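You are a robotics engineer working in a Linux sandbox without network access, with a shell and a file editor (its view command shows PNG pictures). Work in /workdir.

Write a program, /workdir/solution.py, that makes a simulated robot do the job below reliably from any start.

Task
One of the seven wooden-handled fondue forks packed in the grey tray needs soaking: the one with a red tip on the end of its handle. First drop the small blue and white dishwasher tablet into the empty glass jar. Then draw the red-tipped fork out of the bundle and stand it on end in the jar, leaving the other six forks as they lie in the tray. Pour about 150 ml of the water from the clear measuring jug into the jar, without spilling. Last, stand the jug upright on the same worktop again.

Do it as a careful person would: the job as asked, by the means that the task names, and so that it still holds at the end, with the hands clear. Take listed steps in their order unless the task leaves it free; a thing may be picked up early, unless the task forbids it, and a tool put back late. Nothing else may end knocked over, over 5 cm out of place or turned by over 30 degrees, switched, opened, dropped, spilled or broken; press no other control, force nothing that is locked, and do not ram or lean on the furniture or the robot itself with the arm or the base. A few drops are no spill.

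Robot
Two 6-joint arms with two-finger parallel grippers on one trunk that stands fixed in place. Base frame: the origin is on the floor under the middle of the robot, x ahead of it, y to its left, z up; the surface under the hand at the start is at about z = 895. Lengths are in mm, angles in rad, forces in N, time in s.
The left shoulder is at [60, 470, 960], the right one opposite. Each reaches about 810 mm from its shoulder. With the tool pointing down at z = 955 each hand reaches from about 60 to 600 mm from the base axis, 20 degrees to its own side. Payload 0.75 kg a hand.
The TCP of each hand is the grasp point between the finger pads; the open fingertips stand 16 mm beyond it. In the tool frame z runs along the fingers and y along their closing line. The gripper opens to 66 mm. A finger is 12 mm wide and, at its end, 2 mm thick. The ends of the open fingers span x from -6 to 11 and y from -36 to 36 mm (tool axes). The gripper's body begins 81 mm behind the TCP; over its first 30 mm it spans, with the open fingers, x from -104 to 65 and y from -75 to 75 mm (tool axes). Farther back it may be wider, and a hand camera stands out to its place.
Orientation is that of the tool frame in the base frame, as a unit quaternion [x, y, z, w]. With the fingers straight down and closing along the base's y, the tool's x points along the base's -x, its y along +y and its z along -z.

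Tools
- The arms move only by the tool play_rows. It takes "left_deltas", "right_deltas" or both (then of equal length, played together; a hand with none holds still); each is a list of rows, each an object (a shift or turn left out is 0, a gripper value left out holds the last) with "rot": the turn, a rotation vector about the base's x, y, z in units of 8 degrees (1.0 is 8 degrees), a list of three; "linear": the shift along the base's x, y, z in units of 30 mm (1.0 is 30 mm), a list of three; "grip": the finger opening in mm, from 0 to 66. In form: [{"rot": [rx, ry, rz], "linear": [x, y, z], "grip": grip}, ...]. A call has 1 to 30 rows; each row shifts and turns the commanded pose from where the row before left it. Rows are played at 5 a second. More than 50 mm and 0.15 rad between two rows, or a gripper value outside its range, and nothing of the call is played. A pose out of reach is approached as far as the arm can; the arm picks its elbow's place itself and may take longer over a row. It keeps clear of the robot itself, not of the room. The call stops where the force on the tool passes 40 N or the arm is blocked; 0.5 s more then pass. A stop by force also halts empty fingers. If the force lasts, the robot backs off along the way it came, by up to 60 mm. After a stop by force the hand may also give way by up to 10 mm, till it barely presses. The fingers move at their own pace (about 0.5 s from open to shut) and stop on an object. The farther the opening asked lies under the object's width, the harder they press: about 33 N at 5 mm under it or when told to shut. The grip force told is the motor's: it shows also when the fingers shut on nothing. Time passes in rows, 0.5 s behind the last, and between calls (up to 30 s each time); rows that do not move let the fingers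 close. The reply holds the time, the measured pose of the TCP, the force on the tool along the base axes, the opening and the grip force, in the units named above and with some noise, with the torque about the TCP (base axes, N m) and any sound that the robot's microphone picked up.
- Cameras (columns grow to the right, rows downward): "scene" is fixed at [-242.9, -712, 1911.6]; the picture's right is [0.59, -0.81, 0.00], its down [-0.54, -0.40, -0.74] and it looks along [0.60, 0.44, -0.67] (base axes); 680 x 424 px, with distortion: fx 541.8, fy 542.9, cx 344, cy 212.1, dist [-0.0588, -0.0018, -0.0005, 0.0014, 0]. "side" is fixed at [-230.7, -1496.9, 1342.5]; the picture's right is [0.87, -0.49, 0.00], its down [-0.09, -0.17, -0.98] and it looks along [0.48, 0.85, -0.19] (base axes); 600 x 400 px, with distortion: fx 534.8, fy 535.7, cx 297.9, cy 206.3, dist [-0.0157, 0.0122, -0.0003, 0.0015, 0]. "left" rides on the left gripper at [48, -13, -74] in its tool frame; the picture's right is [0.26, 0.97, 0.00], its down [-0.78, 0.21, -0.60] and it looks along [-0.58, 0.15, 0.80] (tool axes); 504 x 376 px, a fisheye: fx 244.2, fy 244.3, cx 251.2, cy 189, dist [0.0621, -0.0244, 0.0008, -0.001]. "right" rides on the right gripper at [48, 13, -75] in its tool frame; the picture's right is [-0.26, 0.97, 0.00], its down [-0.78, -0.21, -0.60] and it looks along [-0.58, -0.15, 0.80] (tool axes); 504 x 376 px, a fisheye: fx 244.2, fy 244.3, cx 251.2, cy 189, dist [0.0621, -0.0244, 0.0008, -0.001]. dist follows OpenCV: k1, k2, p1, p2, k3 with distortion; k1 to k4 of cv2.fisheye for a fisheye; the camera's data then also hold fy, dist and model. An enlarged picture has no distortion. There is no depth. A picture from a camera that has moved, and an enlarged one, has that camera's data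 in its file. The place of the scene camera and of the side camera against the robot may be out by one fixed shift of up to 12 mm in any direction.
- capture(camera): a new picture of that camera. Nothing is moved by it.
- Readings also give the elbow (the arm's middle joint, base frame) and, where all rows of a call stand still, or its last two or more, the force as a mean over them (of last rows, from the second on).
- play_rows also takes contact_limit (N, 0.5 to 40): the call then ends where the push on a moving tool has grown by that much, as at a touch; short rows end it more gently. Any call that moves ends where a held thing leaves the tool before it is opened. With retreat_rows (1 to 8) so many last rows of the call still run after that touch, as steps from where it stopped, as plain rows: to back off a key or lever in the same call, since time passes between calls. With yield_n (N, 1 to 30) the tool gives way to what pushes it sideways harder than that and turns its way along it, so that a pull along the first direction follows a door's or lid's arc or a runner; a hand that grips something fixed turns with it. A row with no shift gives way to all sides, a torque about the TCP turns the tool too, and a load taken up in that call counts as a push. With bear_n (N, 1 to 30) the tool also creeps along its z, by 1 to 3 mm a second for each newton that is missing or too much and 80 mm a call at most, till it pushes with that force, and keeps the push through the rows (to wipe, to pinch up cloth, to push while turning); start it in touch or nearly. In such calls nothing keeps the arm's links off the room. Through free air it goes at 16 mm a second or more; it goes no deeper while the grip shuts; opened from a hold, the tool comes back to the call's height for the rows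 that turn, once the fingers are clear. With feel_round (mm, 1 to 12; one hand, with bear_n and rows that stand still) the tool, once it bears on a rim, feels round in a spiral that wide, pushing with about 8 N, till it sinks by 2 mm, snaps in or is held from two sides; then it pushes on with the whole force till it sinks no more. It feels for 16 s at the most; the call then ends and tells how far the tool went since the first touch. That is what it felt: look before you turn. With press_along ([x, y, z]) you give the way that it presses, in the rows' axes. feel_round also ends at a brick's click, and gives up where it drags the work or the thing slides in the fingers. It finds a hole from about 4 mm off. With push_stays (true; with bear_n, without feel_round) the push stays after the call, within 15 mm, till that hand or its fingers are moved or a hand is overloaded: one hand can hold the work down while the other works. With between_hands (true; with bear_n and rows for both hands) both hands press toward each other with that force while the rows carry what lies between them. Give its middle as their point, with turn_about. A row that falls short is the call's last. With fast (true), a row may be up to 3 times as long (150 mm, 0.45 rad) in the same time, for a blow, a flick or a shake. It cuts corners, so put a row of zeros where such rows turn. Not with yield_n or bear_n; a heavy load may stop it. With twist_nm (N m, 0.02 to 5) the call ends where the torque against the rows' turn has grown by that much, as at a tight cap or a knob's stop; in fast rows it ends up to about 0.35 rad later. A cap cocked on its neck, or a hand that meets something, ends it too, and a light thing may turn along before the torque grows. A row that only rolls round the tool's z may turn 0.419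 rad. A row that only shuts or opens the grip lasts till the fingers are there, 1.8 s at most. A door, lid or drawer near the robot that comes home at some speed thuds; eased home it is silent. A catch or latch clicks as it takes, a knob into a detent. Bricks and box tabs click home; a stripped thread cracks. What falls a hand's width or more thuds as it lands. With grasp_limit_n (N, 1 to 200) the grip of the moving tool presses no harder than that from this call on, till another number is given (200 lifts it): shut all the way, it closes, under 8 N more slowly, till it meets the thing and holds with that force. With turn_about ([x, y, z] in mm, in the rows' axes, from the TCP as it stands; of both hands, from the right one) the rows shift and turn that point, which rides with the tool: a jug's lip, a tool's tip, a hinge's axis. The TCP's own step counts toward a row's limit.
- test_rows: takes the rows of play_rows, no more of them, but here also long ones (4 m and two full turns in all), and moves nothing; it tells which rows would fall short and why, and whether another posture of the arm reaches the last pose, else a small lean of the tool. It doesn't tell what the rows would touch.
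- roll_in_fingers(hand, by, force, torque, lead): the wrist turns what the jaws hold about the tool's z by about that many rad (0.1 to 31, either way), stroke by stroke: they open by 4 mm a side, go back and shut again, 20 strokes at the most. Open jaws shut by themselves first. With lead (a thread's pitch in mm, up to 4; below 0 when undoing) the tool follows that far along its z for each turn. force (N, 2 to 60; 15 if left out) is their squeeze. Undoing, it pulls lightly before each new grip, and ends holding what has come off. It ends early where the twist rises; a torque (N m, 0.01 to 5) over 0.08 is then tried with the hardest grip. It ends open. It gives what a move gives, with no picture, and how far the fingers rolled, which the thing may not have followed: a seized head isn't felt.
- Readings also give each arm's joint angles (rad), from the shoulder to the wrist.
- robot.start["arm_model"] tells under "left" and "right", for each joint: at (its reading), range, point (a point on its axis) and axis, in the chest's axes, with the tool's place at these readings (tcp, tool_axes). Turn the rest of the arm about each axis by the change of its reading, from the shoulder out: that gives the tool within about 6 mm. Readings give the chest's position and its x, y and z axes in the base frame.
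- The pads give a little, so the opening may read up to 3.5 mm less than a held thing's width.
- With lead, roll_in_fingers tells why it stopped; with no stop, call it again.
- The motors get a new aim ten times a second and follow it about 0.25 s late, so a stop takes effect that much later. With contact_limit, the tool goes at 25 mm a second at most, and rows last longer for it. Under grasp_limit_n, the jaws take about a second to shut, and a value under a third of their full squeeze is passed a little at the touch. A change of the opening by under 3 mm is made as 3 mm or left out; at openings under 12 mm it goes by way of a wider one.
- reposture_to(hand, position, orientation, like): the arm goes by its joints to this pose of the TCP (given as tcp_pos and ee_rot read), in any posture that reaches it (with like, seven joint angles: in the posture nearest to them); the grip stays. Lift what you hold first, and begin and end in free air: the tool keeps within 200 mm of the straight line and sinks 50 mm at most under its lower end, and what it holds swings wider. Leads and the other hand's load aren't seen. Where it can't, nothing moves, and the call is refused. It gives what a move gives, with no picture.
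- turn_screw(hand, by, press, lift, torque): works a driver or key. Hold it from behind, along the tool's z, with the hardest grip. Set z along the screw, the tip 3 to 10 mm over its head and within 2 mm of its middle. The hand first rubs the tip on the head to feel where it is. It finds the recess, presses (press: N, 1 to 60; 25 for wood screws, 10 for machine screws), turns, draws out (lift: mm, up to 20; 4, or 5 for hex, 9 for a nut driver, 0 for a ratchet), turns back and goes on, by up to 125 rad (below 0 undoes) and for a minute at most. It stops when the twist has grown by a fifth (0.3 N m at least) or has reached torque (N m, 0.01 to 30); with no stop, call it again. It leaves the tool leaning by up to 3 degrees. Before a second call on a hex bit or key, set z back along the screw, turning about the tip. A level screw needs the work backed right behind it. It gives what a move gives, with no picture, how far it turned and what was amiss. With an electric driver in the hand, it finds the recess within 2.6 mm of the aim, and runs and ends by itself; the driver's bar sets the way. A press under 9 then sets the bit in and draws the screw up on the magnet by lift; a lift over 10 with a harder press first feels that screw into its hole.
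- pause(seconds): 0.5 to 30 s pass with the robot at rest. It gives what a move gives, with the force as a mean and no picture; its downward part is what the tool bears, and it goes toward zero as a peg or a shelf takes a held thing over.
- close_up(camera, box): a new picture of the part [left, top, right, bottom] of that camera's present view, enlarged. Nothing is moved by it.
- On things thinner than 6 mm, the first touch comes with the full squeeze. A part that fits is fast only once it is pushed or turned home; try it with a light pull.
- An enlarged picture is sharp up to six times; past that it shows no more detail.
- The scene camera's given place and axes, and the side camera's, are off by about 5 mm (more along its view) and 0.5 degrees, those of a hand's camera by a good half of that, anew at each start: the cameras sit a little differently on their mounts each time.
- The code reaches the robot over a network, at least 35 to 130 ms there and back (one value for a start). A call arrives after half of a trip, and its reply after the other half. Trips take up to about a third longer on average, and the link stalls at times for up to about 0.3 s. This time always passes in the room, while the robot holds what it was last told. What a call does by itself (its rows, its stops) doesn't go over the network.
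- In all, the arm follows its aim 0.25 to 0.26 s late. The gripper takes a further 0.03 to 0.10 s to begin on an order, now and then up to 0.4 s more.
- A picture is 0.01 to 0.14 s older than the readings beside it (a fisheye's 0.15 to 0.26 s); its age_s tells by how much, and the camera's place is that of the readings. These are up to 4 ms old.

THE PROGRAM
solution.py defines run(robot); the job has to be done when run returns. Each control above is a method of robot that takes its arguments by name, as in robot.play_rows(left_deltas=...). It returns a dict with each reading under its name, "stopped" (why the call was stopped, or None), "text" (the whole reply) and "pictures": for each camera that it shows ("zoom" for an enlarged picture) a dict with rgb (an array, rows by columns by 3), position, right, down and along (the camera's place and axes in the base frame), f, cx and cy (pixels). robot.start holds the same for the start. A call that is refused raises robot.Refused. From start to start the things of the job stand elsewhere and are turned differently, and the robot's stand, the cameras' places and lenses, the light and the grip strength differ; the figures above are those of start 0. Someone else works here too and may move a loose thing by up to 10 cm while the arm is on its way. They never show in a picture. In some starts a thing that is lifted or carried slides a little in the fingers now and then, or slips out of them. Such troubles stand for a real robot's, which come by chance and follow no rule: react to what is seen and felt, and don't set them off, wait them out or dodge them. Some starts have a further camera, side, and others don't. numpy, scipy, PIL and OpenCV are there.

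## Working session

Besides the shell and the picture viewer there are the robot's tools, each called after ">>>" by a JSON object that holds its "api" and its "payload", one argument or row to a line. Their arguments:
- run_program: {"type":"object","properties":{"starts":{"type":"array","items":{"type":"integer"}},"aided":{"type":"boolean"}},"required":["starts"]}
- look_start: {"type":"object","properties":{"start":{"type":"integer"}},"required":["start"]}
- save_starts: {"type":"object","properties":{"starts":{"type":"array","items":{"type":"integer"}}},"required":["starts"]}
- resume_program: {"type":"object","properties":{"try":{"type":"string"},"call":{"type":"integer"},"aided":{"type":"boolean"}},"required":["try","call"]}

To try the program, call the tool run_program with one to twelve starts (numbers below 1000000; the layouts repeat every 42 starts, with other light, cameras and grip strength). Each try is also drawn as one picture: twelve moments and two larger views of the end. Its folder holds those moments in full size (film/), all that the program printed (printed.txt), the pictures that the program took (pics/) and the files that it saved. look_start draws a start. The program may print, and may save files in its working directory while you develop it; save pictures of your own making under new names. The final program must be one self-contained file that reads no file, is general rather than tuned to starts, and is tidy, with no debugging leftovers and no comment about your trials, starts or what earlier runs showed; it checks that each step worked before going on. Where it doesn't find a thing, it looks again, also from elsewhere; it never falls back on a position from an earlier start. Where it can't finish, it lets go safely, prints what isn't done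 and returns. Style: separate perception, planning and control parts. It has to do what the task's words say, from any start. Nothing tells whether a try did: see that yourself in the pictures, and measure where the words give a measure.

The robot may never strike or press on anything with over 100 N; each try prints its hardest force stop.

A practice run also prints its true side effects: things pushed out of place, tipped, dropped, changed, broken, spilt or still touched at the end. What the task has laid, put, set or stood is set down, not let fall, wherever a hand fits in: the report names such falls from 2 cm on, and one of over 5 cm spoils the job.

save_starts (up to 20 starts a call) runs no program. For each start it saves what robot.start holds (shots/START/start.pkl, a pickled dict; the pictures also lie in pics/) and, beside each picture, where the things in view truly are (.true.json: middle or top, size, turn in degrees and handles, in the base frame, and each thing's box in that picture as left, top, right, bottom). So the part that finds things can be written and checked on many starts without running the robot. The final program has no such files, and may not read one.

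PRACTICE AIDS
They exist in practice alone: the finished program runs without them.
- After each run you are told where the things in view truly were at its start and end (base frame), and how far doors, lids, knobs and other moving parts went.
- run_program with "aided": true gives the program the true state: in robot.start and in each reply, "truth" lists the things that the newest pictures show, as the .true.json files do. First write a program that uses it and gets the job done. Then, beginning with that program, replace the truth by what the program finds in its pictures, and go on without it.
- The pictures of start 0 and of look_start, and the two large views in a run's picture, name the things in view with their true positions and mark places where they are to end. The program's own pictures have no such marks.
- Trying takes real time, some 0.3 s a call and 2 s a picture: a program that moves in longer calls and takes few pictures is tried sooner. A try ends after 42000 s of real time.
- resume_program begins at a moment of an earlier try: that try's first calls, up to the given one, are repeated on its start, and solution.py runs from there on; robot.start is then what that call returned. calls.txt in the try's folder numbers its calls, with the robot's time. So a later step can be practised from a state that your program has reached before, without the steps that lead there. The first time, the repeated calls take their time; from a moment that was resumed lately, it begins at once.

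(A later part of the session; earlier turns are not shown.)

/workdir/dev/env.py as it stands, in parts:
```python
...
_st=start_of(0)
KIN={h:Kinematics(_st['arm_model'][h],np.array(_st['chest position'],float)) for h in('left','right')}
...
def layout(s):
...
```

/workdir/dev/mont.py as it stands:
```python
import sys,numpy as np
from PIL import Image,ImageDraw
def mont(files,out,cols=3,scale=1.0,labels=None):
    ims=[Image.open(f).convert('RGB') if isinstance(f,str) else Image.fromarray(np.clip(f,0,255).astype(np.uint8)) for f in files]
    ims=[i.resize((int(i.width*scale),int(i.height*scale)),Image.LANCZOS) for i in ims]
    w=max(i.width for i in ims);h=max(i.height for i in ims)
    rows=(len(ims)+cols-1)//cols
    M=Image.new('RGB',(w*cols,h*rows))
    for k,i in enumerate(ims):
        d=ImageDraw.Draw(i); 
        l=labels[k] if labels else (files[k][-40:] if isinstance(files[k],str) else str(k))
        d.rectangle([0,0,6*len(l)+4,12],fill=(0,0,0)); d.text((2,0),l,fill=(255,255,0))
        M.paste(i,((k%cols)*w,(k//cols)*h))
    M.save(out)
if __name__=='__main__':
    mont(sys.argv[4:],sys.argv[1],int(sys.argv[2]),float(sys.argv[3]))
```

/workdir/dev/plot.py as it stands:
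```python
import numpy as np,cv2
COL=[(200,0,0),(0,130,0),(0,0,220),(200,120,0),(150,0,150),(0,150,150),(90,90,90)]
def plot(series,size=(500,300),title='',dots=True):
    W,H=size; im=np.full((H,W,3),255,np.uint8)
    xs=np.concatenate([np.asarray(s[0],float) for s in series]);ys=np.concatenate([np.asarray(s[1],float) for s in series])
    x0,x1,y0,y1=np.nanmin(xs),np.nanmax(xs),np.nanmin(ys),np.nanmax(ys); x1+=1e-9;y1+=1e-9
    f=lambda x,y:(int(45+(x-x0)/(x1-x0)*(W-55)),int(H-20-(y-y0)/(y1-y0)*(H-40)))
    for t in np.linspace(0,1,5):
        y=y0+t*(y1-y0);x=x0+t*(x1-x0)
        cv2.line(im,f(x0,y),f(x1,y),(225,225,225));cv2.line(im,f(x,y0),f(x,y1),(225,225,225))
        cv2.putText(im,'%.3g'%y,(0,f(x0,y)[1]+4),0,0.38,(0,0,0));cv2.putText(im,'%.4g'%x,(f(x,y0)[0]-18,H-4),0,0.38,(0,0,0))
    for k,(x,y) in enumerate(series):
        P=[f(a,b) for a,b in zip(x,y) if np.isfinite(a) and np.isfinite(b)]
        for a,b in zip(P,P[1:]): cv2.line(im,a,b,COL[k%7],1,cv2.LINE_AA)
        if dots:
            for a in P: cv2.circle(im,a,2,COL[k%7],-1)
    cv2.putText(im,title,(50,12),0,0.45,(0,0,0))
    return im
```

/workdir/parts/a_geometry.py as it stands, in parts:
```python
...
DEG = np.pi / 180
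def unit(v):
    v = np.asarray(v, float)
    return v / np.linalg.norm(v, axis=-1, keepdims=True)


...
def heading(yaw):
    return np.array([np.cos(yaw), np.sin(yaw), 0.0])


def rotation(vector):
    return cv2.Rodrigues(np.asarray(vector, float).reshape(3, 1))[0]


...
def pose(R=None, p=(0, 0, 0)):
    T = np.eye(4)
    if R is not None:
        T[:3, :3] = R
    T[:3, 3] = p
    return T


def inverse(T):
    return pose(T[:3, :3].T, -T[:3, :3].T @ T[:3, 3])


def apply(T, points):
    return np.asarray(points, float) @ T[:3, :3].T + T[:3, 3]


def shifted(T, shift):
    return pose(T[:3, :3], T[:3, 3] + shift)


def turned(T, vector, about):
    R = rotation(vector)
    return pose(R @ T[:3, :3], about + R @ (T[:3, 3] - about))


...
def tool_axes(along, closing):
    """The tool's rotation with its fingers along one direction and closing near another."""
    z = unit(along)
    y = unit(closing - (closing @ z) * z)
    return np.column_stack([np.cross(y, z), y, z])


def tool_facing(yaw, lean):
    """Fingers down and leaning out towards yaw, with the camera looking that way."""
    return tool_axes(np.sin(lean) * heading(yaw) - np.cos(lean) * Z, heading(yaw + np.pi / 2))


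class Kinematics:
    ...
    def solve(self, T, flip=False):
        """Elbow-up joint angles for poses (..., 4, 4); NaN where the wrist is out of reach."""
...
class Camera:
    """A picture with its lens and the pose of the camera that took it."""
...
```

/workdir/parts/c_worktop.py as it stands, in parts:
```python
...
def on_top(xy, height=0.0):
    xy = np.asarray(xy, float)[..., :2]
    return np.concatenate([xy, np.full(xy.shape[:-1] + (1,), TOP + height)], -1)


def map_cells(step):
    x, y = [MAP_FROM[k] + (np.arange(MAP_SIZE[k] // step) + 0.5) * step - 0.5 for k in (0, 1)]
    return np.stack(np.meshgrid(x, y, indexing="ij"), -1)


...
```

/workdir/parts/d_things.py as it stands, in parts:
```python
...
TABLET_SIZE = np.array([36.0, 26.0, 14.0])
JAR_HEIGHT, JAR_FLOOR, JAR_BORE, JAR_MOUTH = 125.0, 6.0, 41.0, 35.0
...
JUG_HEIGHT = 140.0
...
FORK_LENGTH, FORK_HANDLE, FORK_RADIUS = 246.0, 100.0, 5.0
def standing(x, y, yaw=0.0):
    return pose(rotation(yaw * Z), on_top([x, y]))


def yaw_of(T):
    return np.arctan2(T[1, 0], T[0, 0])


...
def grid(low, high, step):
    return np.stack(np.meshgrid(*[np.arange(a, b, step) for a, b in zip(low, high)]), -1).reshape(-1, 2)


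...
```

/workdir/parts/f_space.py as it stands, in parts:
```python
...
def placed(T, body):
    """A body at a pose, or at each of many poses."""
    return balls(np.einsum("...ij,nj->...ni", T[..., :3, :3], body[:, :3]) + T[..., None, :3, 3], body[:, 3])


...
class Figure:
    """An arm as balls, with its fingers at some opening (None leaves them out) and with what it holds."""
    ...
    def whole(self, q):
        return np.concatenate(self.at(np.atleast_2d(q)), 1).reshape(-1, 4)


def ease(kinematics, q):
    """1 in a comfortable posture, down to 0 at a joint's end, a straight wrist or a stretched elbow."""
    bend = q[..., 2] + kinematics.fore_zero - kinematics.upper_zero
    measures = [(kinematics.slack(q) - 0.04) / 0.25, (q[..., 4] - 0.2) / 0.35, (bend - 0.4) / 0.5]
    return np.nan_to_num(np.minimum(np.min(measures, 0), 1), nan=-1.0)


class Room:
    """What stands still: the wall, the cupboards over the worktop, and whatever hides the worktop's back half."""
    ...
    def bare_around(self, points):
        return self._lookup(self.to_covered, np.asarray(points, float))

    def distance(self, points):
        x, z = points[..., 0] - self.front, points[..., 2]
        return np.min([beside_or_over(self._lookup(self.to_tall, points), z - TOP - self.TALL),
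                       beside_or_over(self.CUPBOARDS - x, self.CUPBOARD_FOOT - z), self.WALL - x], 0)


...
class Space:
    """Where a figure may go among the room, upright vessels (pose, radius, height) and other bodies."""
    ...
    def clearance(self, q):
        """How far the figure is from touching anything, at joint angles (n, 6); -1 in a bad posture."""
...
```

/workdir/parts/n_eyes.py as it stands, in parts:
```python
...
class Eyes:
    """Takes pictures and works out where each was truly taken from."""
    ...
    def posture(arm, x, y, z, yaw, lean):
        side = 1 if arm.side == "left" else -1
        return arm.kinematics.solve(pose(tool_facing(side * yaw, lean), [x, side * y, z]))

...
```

View /workdir/out/m.png

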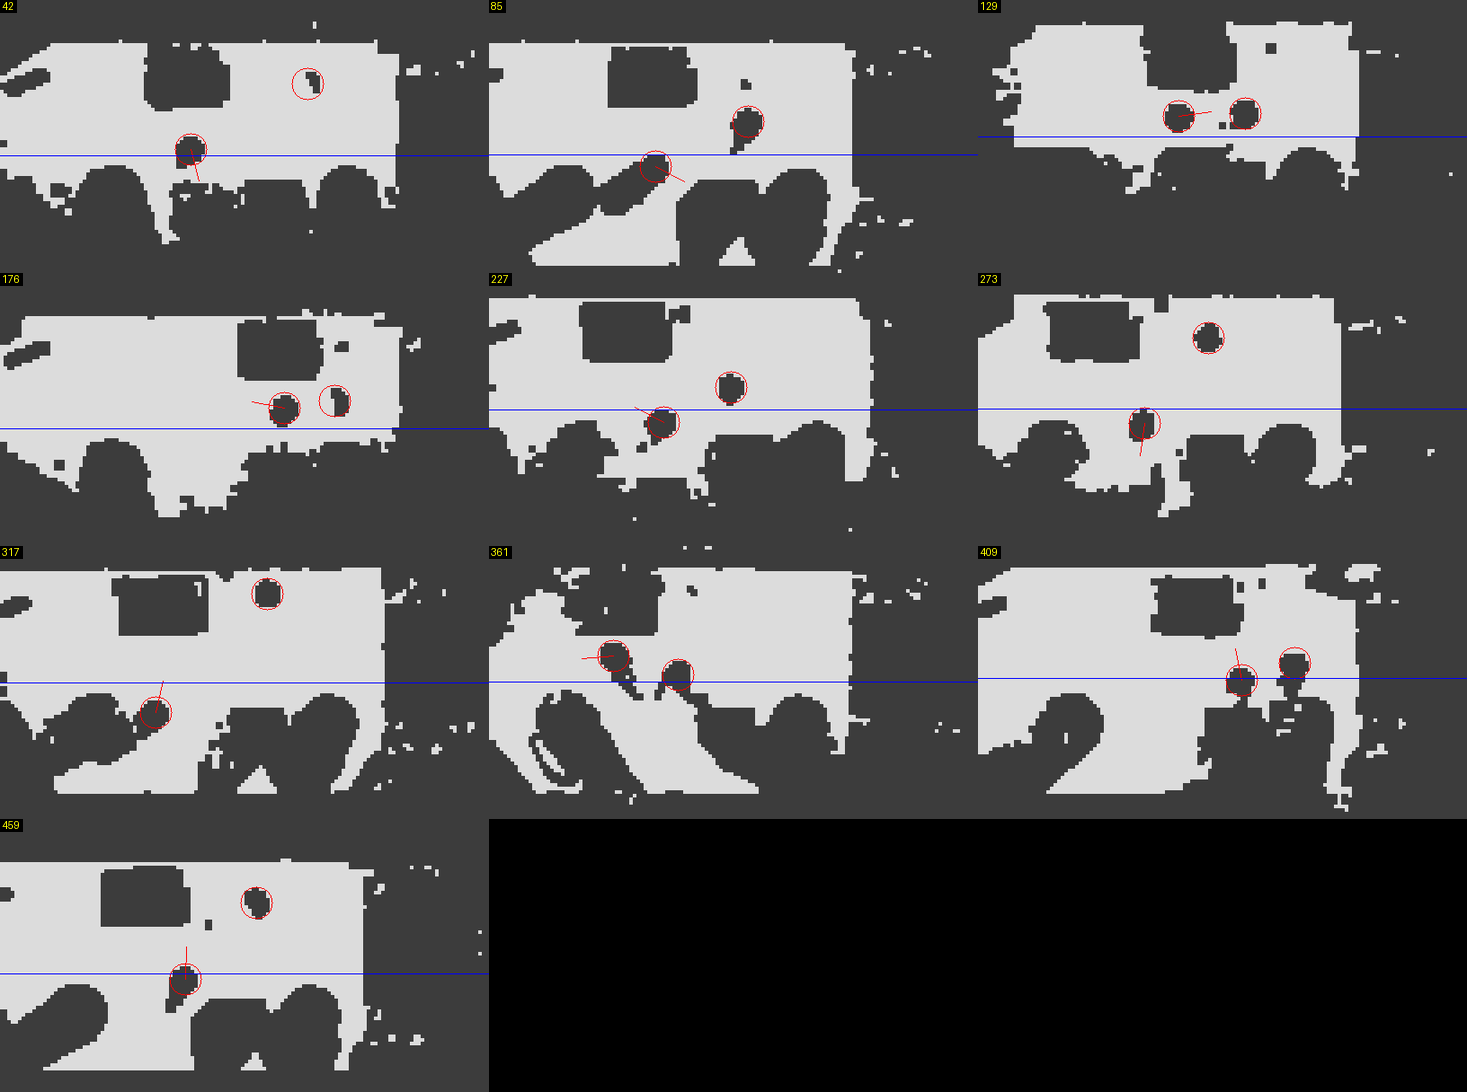

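```bash
cd /workdir; cat > parts/g_plans.py <<'EOF'


# ======================================================================================
# Planning: which hand takes each thing, how, and how it brings it to the jar
# ======================================================================================

PAD = np.array([3.5, 0.0, 9.0])  # the middle of the fingertips' pads, in the tool frame
FORK_HOLD = 45.0  # from the red tip
FORK_OPENING, HANDLE_OPENING, RIM_OPENING = 17.0, 30.0, 30.0
JUG_LIP = np.array([48.0, 0.0, JUG_HEIGHT])
CARRY_HEIGHT = 85.0
# The jug's tilt in degrees, and how far its lip is then short of the jar's middle and over the jar's rim
POURING_ARC = np.array([(0, 75, 75), (20, 55, 68), (40, 28, 50), (52, 14, 35), (62, 10, 27), (82, 10, 17), (100, 10, 17)], float)


class Scene:
    """Where the things of the job are thought to be; a thing in a hand or in the jar is None."""

    def __init__(self, arms, front, covered, tablet, fork, jar, jug):
        self.arms, self.tablet, self.fork, self.jar, self.jug = arms, tablet, fork, jar, jug
        self.fork_in_jar = None
        cells = map_cells(Room.CELL)
        for centre, radius in ((jar[:2, 3], 65), (jug[:2, 3], 72), (apply(jug, [-75, 0, 0])[:2], 35), (tablet[:2, 3], 30)):
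            covered = covered & (np.linalg.norm(cells - centre, axis=-1) > radius)
        self.room = Room(front, covered & (cells[..., 0] > front))

    def other(self, arm):
        return next(other for other in self.arms if other is not arm)

    def space(self, arm, opening, held=NO_BALLS, without=(), low=False):
        """The free space of an arm, leaving out the things named in without."""
        vessels, bodies = [], []
        if "other arm" not in without:
            bodies.append(Figure(self.other(arm), 66).whole(self.other(arm).q))
        if "jar" not in without:
            vessels.append((self.jar, 44, JAR_HEIGHT))
        if "fork" not in without and self.fork_in_jar is not None:
            bodies.append(placed(self.jar @ self.fork_in_jar, FORK_BALLS))
        if "jug" not in without:
            vessels.append((self.jug, 48, JUG_HEIGHT))
            bodies.append(placed(self.jug, JUG_BALLS[-len(HANDLE_BALLS) - 1:]))
        return Space(Figure(arm, opening, held), self.room, vessels, bodies, low)


def merit(space, poses, least=6.0, enough=30.0):
    """For candidates (..., k, 4, 4) of k poses in a row: 0 to 2 for room and ease; minus infinity if impossible."""
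    q = space.figure.kinematics.solve(poses)
    easy = ease(space.figure.kinematics, q).min(-1)
    good = (easy > 0.08) & (np.abs(np.diff(q, axis=-2)).max((-1, -2), initial=0) < 0.9)
    clear = np.full(easy.shape, -1.0)
    clear[good] = space.clearance(q[good].reshape(-1, 6)).reshape(-1, q.shape[-2]).min(-1)
    return np.where(clear > least, easy + np.minimum(clear, enough) / enough, -np.inf)


def best(choices):
    """The choice with the highest merit, which each holds first, without that; None if all are impossible."""
    choices = [choice for choice in choices if np.isfinite(choice[0])]
    return max(choices, key=lambda choice: choice[0])[1:] if choices else None


def pinch(R, point):
    """The tool's pose with its pads on a point."""
    return pose(R, np.asarray(point, float) - R @ PAD)


def backed(T, distance):
    return shifted(T, -distance * T[:3, 2])


def tablet_grasps():
    """(tool in the tablet's frame, width between the fingers, handicap)."""
    for quarter in range(4):
        for lean in np.array([0, 15, -15, 30, -30, 45, 55]) * DEG:
            height = 3 + 7 * np.cos(lean) + 5 * abs(np.sin(lean))
            yield pinch(tool_facing(quarter * np.pi / 2, lean), height * Z), TABLET_SIZE[1 - quarter % 2], 0.4 * (quarter % 2) + 0.4 * abs(lean)


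def plan_tablet(scene):
    """The arm, its grasp and the tablet's width in it."""
    choices = []
    for arm in scene.arms:
        if plan_drop(scene, arm) is not None:
            for grasp, width, handicap in tablet_grasps():
                G = scene.tablet @ grasp
                space = scene.space(arm, width + 16, without=["other arm"], low=True)
                score = merit(space, np.array([G, backed(G, 60), shifted(G, 90 * Z)]), 2, 15)
                choices.append((score - handicap, arm, grasp, width))
    return best(choices)


def drop_poses(jar, R):
    """Over the jar's mouth, and in it."""
    return np.array([pinch(R, apply(jar, (JAR_HEIGHT + up) * Z)) for up in (55, -10)])


def plan_drop(scene, arm):
    """How the tool is turned over the jar."""
    leans, yaws = grid([0, -180], [50, 180], 15).T * DEG
    turns = [tool_facing(yaw, lean) for yaw, lean in zip(yaws, leans)]
    poses = np.array([drop_poses(scene.jar, R) for R in turns])
    scores = merit(scene.space(arm, None, without=["other arm"]), poses) - 0.6 * leans
    scores -= 0.1 * np.abs(np.nan_to_num(arm.kinematics.solve(poses[:, 0])[:, 5]))
    return turns[np.argmax(scores)] if np.isfinite(scores.max()) else None


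def fork_grasp(angle):
    """The tool in the fork's frame, its fingers at an angle to the fork and the prongs in its camera's view."""
    return pinch(tool_axes(np.cos(angle) * Z - np.sin(angle) * Y, -X), FORK_HOLD * Z)


def fork_poses(fork, grasp):
    """The tool where it looks at the fork, just over the grasp, and in the grasp."""
    G = fork @ grasp
    return np.array([shifted(G, 55 * Z - 35 * fork[:3, 2]), shifted(G, 25 * Z), G])


def standing_poses(jar, foot, lean, tilt_in, roll):
    """The fork on its way into the jar, till its prongs are on the place foot and it leans by lean (vectors)."""
    poses = []
    for share, height in ((0, JAR_HEIGHT + 22), (0, JAR_HEIGHT - 15), (0.4, 60), (1, foot[2])):
        R = rotation(np.cross(Z, share * lean + (1 - share) * tilt_in * min(height / 110, 1))) @ rotation(roll * Z) @ np.diag([1, -1, -1])
        poses.append(pose(R, jar[:3, 3] + [*share * foot[:2], height] - FORK_LENGTH * R[:, 2]))
    return np.array(poses)


def plan_standing(scene, arm, grasp, foot):
    """The tool's poses that stand the fork, held with grasp, on the place foot in the jar; with their merit."""
    lean = -unit([*foot[:2], 0]) * np.arctan2(np.hypot(*foot[:2]) + JAR_MOUTH - 10, JAR_HEIGHT - foot[2])
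    toward_arm = unit((arm.kinematics.shoulder - scene.jar[:3, 3]) * [1, 1, 0])
    tilts, rolls = np.array([(tilt, roll) for tilt in (0, 12, 24) for roll in range(0, 360, 15)]).T * DEG
    poses = np.array([standing_poses(scene.jar, foot, lean, tilt * toward_arm, roll) @ grasp for tilt, roll in zip(tilts, rolls)])
    space = scene.space(arm, FORK_OPENING, without=["other arm", "fork"])
    scores = merit(space, np.concatenate([poses, [[backed(row[-1], 45)] for row in poses]], 1)) - tilts
    return scores.max(), poses[np.argmax(scores)]


def plan_fork(scene, foot):
    """The arm and its grasp."""
    choices = []
    for arm in scene.arms:
        for angle in np.array([35, 45, 55, 65, 75, 85]) * DEG:
            grasp = fork_grasp(angle)
            poses = fork_poses(scene.fork, grasp)
            score = min(merit(scene.space(arm, None, without=["other arm"], low=True), poses, 0, 15),
                        merit(scene.space(arm, FORK_OPENING, without=["other arm"]), shifted(poses[-1], 110 * Z)[None]))
            if np.isfinite(score):
                choices.append((min(score, plan_standing(scene, arm, grasp, foot)[0]) - 0.5 * abs(angle - 1), arm, grasp))
    return best(choices)


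def handle_grasps():
    """The tool in the jug's frame. Taken from the side, the handle cannot swivel between the fingers."""
    return np.array([shifted(pinch(tool_facing(side * bearing * DEG, (90 - pitch) * DEG), [-87, 0, 94 - pitch / 5]),
                             14 * tool_facing(side * bearing * DEG, (90 - pitch) * DEG)[:, 2])
                     for side in (-1, 1) for bearing in (58, 70, 82) for pitch in (20, 30, 40)])


def rim_grasps():
    """The tool in the jug's frame, one finger inside the wall and one outside, clear of spout and handle."""
    grasps = []
    for place in np.array([40, 65, 90, 115, 140, -40, -65, -90, -115, -140]) * DEG:
        for side in (-1, 1):
            for lean in np.array([20, 40]) * DEG:
                R = tool_facing(place + side * np.pi / 2, lean)
                grasps.append(shifted(pinch(R, 46 * heading(place) + (JUG_HEIGHT - 10) * Z), 14 * R[:, 2]))
    return np.array(grasps)


def pouring_pose(jar, direction, tilt):
    """The jug with its lip over the jar, its spout pointing in a direction, at a tilt."""
    short, over = [np.interp(tilt / DEG, POURING_ARC[:, 0], POURING_ARC[:, k]) for k in (1, 2)]
    R = rotation(direction * Z) @ rotation(tilt * Y)
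    return pose(R, jar[:3, 3] + (JAR_HEIGHT + over) * Z - short * heading(direction) - R @ JUG_LIP)


POUR_DIRECTIONS = np.arange(0, 360, 15) * DEG


def pouring_merits(scene, arm, grasp):
    """The merit of pouring in each of the directions with the jug held in a grasp."""
    tilts = np.array([0, 20, 40, 55, 70, 80, 90]) * DEG
    poses = np.array([[pouring_pose(scene.jar, direction, tilt) for tilt in tilts] for direction in POUR_DIRECTIONS]) @ grasp
    held = placed(inverse(grasp), JUG_BALLS)
    return np.minimum(merit(scene.space(arm, 10, held, without=["other arm", "jug", "jar"]), poses, 10),
                      merit(scene.space(arm, 10, without=["other arm", "jug"]), poses, 15))


def taking_merits(scene, arm, jugs, grasps, opening):
    """The merit of each grasp of the jug at each of some poses, from the approach to the lift."""
    G = jugs[:, None] @ grasps
    back, up = np.zeros_like(G), np.zeros_like(G)
    back[..., :3, 3], up[..., 2, 3] = -65 * G[..., :3, 2], CARRY_HEIGHT
    return merit(scene.space(arm, opening, without=["other arm", "jug"], low=True), np.stack([G + back, G, G + up], 2), 4, 20)


def free_places(scene, near, within):
    """Places on the bare worktop, well off its edge, where the jug can stand and be turned."""
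    places = near + grid([-within] * 2, [within + 1] * 2, 30)
    tall = scene.room.distance(on_top(places, 70))
    return places[(scene.room.bare_around(places) > 60) & (tall > 85) & (places[:, 0] > scene.room.front + 90)
                  & (np.linalg.norm(places - scene.jar[:2, 3], axis=1) > 135)]


def plan_pour(scene):
    """The arm, its grasp of the handle and the direction to pour in; and all (merit, arm, grasp) that could pour."""
    grasps, choices, pourers = handle_grasps(), [], []
    for arm in scene.arms:
        taking = taking_merits(scene, arm, scene.jug[None], grasps, HANDLE_OPENING)[0]
        for grasp, score in zip(grasps, taking):
            pouring = pouring_merits(scene, arm, grasp)
            choices.append((min(score, pouring.max()) + 0.3 * (score + pouring.max()), arm, grasp, POUR_DIRECTIONS[np.argmax(pouring)]))
            if np.isfinite(pouring.max()):
                pourers.append((pouring.max(), arm, grasp))
    return best(choices), pourers
EOF
cat >> dev/env.py <<'EOF'
class FakeArm:
    def __init__(s,h):
        s.side=h; s.kinematics=KIN[h]; s.mount=inverse(pose(Rotation.from_quat(_st[h+'_ee_rot']).as_matrix(),_st[h+'_tcp_pos']))@Camera(_st['pictures'][h]).T
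        s.q=Eyes.posture(s,*Eyes.PARK)
def fake_scene(s):
    L=layout(s); front,cov=pickle.load(open('/workdir/runs/018_start459/room.pkl','rb')); c=map_cells(10); R=layout(459)
    cov=cov&~((c[...,0]<front+330)&(c[...,1]<R['dy']+320))&(np.linalg.norm(c-R['jug'][:2]-[30,-10],axis=-1)>85)
    cov=ndimage.shift(cov,[round((L['x0']-280)/10),round((L['dy']+100)/10)],order=0,mode='nearest')
    cov|=(np.abs(c-L['tray'])<[83,128]).all(-1)
    way=np.array([0,-np.cos(7*DEG),-np.sin(7*DEG)])
    return Scene([FakeArm('right'),FakeArm('left')],L['x0'],cov,standing(*L['tablet']+[0,0,np.pi/2]),pose(tool_axes(way,Z),np.r_[L['fork'],917]-123*way),standing(*L['jar']),standing(*L['jug']))
EOF
cat > dev/t_plan.py <<'EOF'
exec(open('/workdir/dev/env.py').read())
import time
for s in (map(int,sys.argv[1:]) if sys.argv[1:] else range(42)):
    sc=fake_scene(s); t=time.time(); out='%2d jar %s jug %s %4.0f|'%(s,sc.jar[:2,3],sc.jug[:2,3].round(),yaw_of(sc.jug)/DEG)
    p=plan_tablet(sc); out+=' tab '+('NONE' if p is None else '%s w%d lean%d drop%d'%(p[0].side[0],p[2],round(np.arccos(-p[1][2,2])/DEG),round(np.arccos(-plan_drop(sc,p[0])[2,2])/DEG)))
    p,pourers=plan_pour(sc); d=0 if p is None else p[2]
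    out+=' | pour '+('NONE' if p is None else '%s az%d p%d dir%d %.1f'%(p[0].side[0],round(np.arctan2(p[1][1,2],p[1][0,2])/DEG),round(np.arcsin(-p[1][2,2])/DEG),round(d/DEG),pouring_merits(sc,*p[:2]).max()))+' (%s)'%[sum(q[1] is a for q in pourers) for a in sc.arms]
    foot=-20*heading(d)+9*Z
    p=plan_fork(sc,foot); out+=' | fork '+('NONE' if p is None else '%s b%d %.1f'%(p[0].side[0],round(np.arccos(p[1][2,2])/DEG),plan_standing(sc,*p,foot)[0]))
    print(out,'%.1fs'%(time.time()-t))
EOF
python3 dev/t_plan.py
```

```text
 0 jar [394. 157.] jug [ 576. -169.] -165| tab l w26 lean0 drop15 | pour NONE ([1, 18]) | fork r b85 1.2 0.4s
 1 jar [499.  21.] jug [ 625. -237.] -118| tab r w26 lean30 drop45 | pour NONE ([7, 9]) | fork r b85 1.7 0.4s
 2 jar [298.  22.] jug [ 577. -228.] -174| tab r w26 lean0 drop30 | pour NONE ([18, 18]) | fork r b65 2.0 0.4s
 3 jar [477.  44.] jug [ 485. -140.]  -81| tab l w26 lean0 drop45 | pour r az82 p30 dir330 1.2 ([6, 11]) | fork l b65 1.1 0.4s
 4 jar [476. 150.] jug [479.  13.]  160| tab l w26 lean0 drop30 | pour NONE ([0, 15]) | fork l b65 2.0 0.4s
 5 jar [440. -12.] jug [ 616. -188.]   -9| tab r w26 lean30 drop45 | pour r az70 p30 dir330 1.4 ([18, 16]) | fork r b75 2.0 0.4s
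 6 jar [451.  23.] jug [ 528. -204.]  -88| tab l w26 lean15 drop45 | pour r az82 p40 dir330 1.3 ([12, 12]) | fork r b65 1.8 0.4s
 7 jar [477. 105.] jug [ 593. -218.] -177| tab l w26 lean30 drop30 | pour NONE ([1, 18]) | fork r b85 1.1 0.3s
 8 jar [517. 230.] jug [536.  90.]   79| tab l w26 lean0 drop30 | pour l az-82 p30 dir15 1.2 ([0, 18]) | fork l b65 2.0 0.4s
 9 jar [390. 238.] jug [532. -45.]  -22| tab l w26 lean0 drop0 | pour l az-58 p30 dir60 1.4 ([0, 18]) | fork l b85 2.0 0.3s
10 jar [455.  58.] jug [ 518. -222.]  175| tab l w26 lean30 drop30 | pour r az-82 p20 dir135 0.7 ([8, 16]) | fork l b45 1.7 0.3s
11 jar [470. 121.] jug [ 474. -151.]  -95| tab l w26 lean0 drop30 | pour l az58 p30 dir255 1.4 ([0, 18]) | fork l b55 1.8 0.4s
12 jar [404. -22.] jug [ 596. -236.]  -30| tab l w26 lean30 drop45 | pour r az82 p20 dir15 1.4 ([18, 15]) | fork r b65 2.0 0.4s
13 jar [486.  76.] jug [ 565. -163.]  -20| tab l w26 lean15 drop45 | pour r az82 p20 dir330 0.9 ([2, 13]) | fork l b65 1.3 0.4s
14 jar [485.  12.] jug [ 520. -174.]  -92| tab l w26 lean0 drop45 | pour NONE ([12, 9]) | fork r b85 1.7 0.4s
15 jar [534.  83.] jug [ 559. -110.]  -86| tab l w26 lean0 drop45 | pour NONE ([0, 11]) | fork NONE 0.3s
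16 jar [373. 139.] jug [ 604. -200.]   32| tab l w36 lean30 drop15 | pour NONE ([3, 18]) | fork r b85 1.4 0.3s
17 jar [479. -27.] jug [ 576. -214.]   63| tab r w36 lean15 drop45 | pour r az-70 p30 dir120 1.4 ([17, 6]) | fork r b75 2.0 0.4s
18 jar [509. 155.] jug [ 662. -156.]   -4| tab l w26 lean0 drop30 | pour NONE ([0, 16]) | fork NONE 0.3s
19 jar [390. 229.] jug [488. -24.] -162| tab l w26 lean0 drop0 | pour NONE ([0, 18]) | fork l b85 2.0 0.3s
20 jar [ 468. -109.] jug [ 519. -286.] -166| tab r w26 lean0 drop30 | pour NONE ([18, 1]) | fork r b65 2.0 0.4s
21 jar [340. -58.] jug [ 580. -236.]  172| tab r w26 lean15 drop15 | pour NONE ([18, 14]) | fork r b65 2.0 0.4s
22 jar [464.  48.] jug [ 527. -105.]  -21| tab l w26 lean15 drop45 | pour r az82 p30 dir330 1.3 ([7, 11]) | fork r b85 1.8 0.4s
23 jar [293.  44.] jug [ 625. -266.]  -13| tab r w26 lean0 drop30 | pour r az70 p30 dir345 1.4 ([18, 18]) | fork r b75 2.0 0.4s
24 jar [440. 282.] jug [533.  14.]  -79| tab l w26 lean15 drop0 | pour l az70 p40 dir255 1.4 ([0, 18]) | fork l b85 2.0 0.3s
25 jar [ 518. -173.] jug [ 466. -353.]   95| tab r w26 lean0 drop30 | pour r az-70 p40 dir90 1.1 ([16, 0]) | fork r b85 2.0 0.4s
26 jar [437.  44.] jug [ 583. -220.]   13| tab l w26 lean15 drop30 | pour r az82 p30 dir330 1.3 ([16, 17]) | fork r b85 2.0 0.4s
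27 jar [486. 137.] jug [611. -75.]  -14| tab l w26 lean0 drop30 | pour NONE ([0, 16]) | fork l b55 1.7 0.4s
28 jar [485. 155.] jug [487. -73.] -118| tab l w26 lean0 drop30 | pour l az82 p40 dir285 1.2 ([0, 16]) | fork l b75 2.0 0.4s
29 jar [490. 223.] jug [635.  12.]    6| tab l w26 lean0 drop15 | pour l az-70 p30 dir0 1.3 ([0, 18]) | fork l b75 2.0 0.3s
30 jar [409. 122.] jug [ 547. -225.]    6| tab l w26 lean0 drop15 | pour r az82 p20 dir330 0.8 ([1, 18]) | fork l b55 2.0 0.4s
31 jar [487. 182.] jug [534.  35.]   12| tab l w36 lean0 drop30 | pour l az-82 p40 dir45 1.4 ([0, 17]) | fork l b55 1.8 0.4s
32 jar [390. 138.] jug [483. -67.] -100| tab l w26 lean0 drop15 | pour l az82 p40 dir240 1.3 ([1, 18]) | fork l b75 2.0 0.3s
33 jar [471.  88.] jug [490. -61.]  103| tab l w26 lean0 drop30 | pour NONE ([2, 13]) | fork l b75 2.0 0.4s
34 jar [435.  25.] jug [ 520. -122.]  180| tab r w26 lean15 drop45 | pour NONE ([17, 13]) | fork r b85 2.0 0.4s
35 jar [459. 134.] jug [504. -21.]   69| tab l w26 lean0 drop30 | pour NONE ([0, 17]) | fork l b65 2.0 0.4s
36 jar [390. 161.] jug [ 530. -157.]   86| tab l w26 lean15 drop15 | pour NONE ([1, 18]) | fork l b75 2.0 0.3s
37 jar [527. 147.] jug [567. -23.]    7| tab l w26 lean15 drop30 | pour l az-70 p40 dir45 1.4 ([0, 14]) | fork l b55 1.8 0.4s
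38 jar [387. 147.] jug [ 482. -114.]  152| tab l w36 lean15 drop15 | pour NONE ([1, 18]) | fork l b45 2.0 0.4s
39 jar [394.  13.] jug [ 606. -185.]   -2| tab r w26 lean15 drop45 | pour r az70 p30 dir330 1.4 ([18, 18]) | fork r b75 2.0 0.4s
40 jar [496.  38.] jug [ 471. -105.]  168| tab l w26 lean0 drop45 | pour NONE ([3, 8]) | fork l b75 1.6 0.4s
41 jar [422. 269.] jug [ 481. -179.]  100| tab l w26 lean0 drop0 | pour NONE ([0, 18]) | fork l b55 2.0 0.4s
```

```bash
cd /workdir; cat > dev/t_p2.py <<'EOF'
exec(open('/workdir/dev/env.py').read())
for s in (15,18,7):
    sc=fake_scene(s); print(s,sc.fork[:3,3],sc.jar[:2,3],sc.room.front)
    for arm in sc.arms:
        for angle in np.array([25,35,45,55,65,75,85,95,105])*DEG:
            g=fork_grasp(angle); P=fork_poses(sc.fork,g); q=arm.kinematics.solve(P); sp=sc.space(arm,None,without=['other arm'],low=True)
            st=[plan_standing(sc,arm,g,-20*heading(d)+9*Z)[0] for d in (0,1.57,3.14,4.7)]
            print('  ',arm.side,round(angle/DEG),'ease',ease(arm.kinematics,q),'clear',sp.clearance(q),'stand',np.array(st))
EOF
python3 dev/t_p2.py
```

```text
15 [370.   -37.92 931.99] [534.  83.] 280.0
   right 25 ease [-1. -1. -1.] clear [-1. -1. -1.] stand [-inf -inf -inf -inf]
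   right 35 ease [-1. -1. -1.] clear [-1. -1. -1.] stand [-inf -inf -inf -inf]
   right 45 ease [-1. -1. -1.] clear [-1. -1. -1.] stand [-inf -inf -inf 0.72]
   right 55 ease [-1.   -0.53 -0.14] clear [-1. -1. -1.] stand [-inf -inf 1.04 0.99]
   right 65 ease [-1.    0.31  0.48] clear [-1.   56.39 47.87] stand [-inf -inf 1.28 1.07]
   right 75 ease [-0.13  0.79  0.93] clear [-1.   65.16 52.11] stand [-inf -inf 1.49 1.34]
   right 85 ease [0.56 1.   1.  ] clear [65.87 63.16 53.57] stand [-inf -inf 1.58 1.52]
   right 95 ease [1. 1. 1.] clear [74.23 60.59 47.16] stand [1.07 -inf 1.58 1.5 ]
   right 105 ease [1. 1. 1.] clear [71.39 59.29 34.29] stand [0.59 0.59 1.09 1.12]
   left 25 ease [1. 1. 1.] clear [51.24 36.47 12.48] stand [-inf 1.15 1.29 -inf]
   left 35 ease [1. 1. 1.] clear [58.56 46.57 22.32] stand [-inf 1.58 1.58 -inf]
   left 45 ease [1. 1. 1.] clear [68.28 56.69 31.71] stand [-inf 1.58 1.58 -inf]
   left 55 ease [0.77 0.49 0.63] clear [79.35 65.98 40.98] stand [-inf 1.66 1.79 0.94]
   left 65 ease [ 0.11 -0.7  -0.17] clear [69.59 -1.   -1.  ] stand [1.11 1.79 1.79 1.42]
   left 75 ease [-1. -1. -1.] clear [-1. -1. -1.] stand [1.79 1.79 1.87 1.87]
   left 85 ease [-1. -1. -1.] clear [-1. -1. -1.] stand [2.   1.91 2.   2.  ]
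   left 95 ease [-1. -1. -1.] clear [-1. -1. -1.] stand [2.   2.   1.88 2.  ]
   left 105 ease [-1. -1. -1.] clear [-1. -1. -1.] stand [1.52 1.54 1.85 1.79]
18 [406.    -4.92 931.99] [509. 155.] 280.0
   right 25 ease [-1. -1. -1.] clear [-1. -1. -1.] stand [-inf -inf -inf -inf]
   right 35 ease [-1. -1. -1.] clear [-1. -1. -1.] stand [-inf -inf -inf -inf]
   right 45 ease [-1. -1. -1.] clear [-1. -1. -1.] stand [-inf -inf -inf -inf]
   right 55 ease [-1. -1. -1.] clear [-1. -1. -1.] stand [-inf -inf -inf -inf]
   right 65 ease [-1. -1. -1.] clear [-1. -1. -1.] stand [-inf -inf -inf 0.84]
   right 75 ease [-1.   -0.45 -0.07] clear [-1. -1. -1.] stand [-inf -inf 0.93 1.18]
   right 85 ease [-1.    0.42  0.59] clear [-1.   67.12 53.57] stand [-inf -inf 1.24 1.33]
   right 95 ease [0.18 0.92 1.  ] clear [67.95 72.16 47.16] stand [-inf -inf 1.28 1.25]
   right 105 ease [0.77 1.   1.  ] clear [77.11 59.29 34.29] stand [-inf -inf 1.11 0.44]
   left 25 ease [1. 1. 1.] clear [30.77 35.46 12.48] stand [-inf 1.58 1.58 -inf]
   left 35 ease [1. 1. 1.] clear [30.9  42.59 23.3 ] stand [-inf 1.65 1.65 -inf]
   left 45 ease [1. 1. 1.] clear [32.65 45.15 31.94] stand [-inf 1.79 1.79 1.45]
   left 55 ease [0.81 0.58 0.71] clear [42.79 50.3  40.98] stand [1.61 1.79 1.79 1.79]
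   left 65 ease [ 0.22 -0.23  0.05] clear [59.38 -1.   47.87] stand [2.   1.85 2.   2.  ]
   left 75 ease [-1. -1. -1.] clear [-1. -1. -1.] stand [2. 2. 2. 2.]
   left 85 ease [-1. -1. -1.] clear [-1. -1. -1.] stand [2. 2. 2. 2.]
   left 95 ease [-1. -1. -1.] clear [-1. -1. -1.] stand [2. 2. 2. 2.]
   left 105 ease [-1. -1. -1.] clear [-1. -1. -1.] stand [1.52 1.42 1.8  1.95]
7 [370.   -94.92 931.99] [477. 105.] 280.0
   right 25 ease [-1.   -1.19 -0.88] clear [-1. -1. -1.] stand [-inf -inf -inf -inf]
   right 35 ease [-1.   -0.38 -0.11] clear [-1. -1. -1.] stand [-inf -inf -inf -inf]
   right 45 ease [-1.    0.36  0.56] clear [-1.   48.47 31.94] stand [-inf -inf 0.89 1.13]
   right 55 ease [-0.14  0.78  0.9 ] clear [-1.   56.15 40.98] stand [-inf -inf 1.27 1.42]
   right 65 ease [0.42 1.   1.  ] clear [55.14 63.09 47.87] stand [-inf -inf 1.57 1.4 ]
   right 75 ease [0.85 1.   1.  ] clear [63.19 69.75 52.11] stand [-inf -inf 1.58 1.58]
   right 85 ease [1. 1. 1.] clear [70.49 75.85 53.57] stand [1.13 -inf 1.7  1.72]
   right 95 ease [1. 1. 1.] clear [76.91 72.16 47.16] stand [1.26 1.04 1.58 1.58]
   right 105 ease [1. 1. 1.] clear [82.22 59.29 34.29] stand [0.91 0.79 1.36 1.21]
   left 25 ease [1. 1. 1.] clear [48.27 37.48 12.48] stand [-inf 1.58 1.58 -inf]
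   left 35 ease [1.   0.71 0.8 ] clear [48.62 47.22 23.3 ] stand [-inf  1.6  1.6 -inf]
   left 45 ease [0.52 0.1  0.27] clear [51.76 56.85 31.94] stand [-inf 1.79 1.79 1.12]
   left 55 ease [-0.44 -1.   -1.  ] clear [-1. -1. -1.] stand [1.77 1.79 1.79 1.79]
   left 65 ease [-1. -1. -1.] clear [-1. -1. -1.] stand [2. 2. 2. 2.]
   left 75 ease [-1. -1. -1.] clear [-1. -1. -1.] stand [2. 2. 2. 2.]
   left 85 ease [-1. -1. -1.] clear [-1. -1. -1.] stand [2. 2. 2. 2.]
   left 95 ease [-1. -1. -1.] clear [-1. -1. -1.] stand [2. 2. 2. 2.]
   left 105 ease [-1. -1. -1.] clear [-1. -1. -1.] stand [1.53 1.54 1.78 1.95]
```

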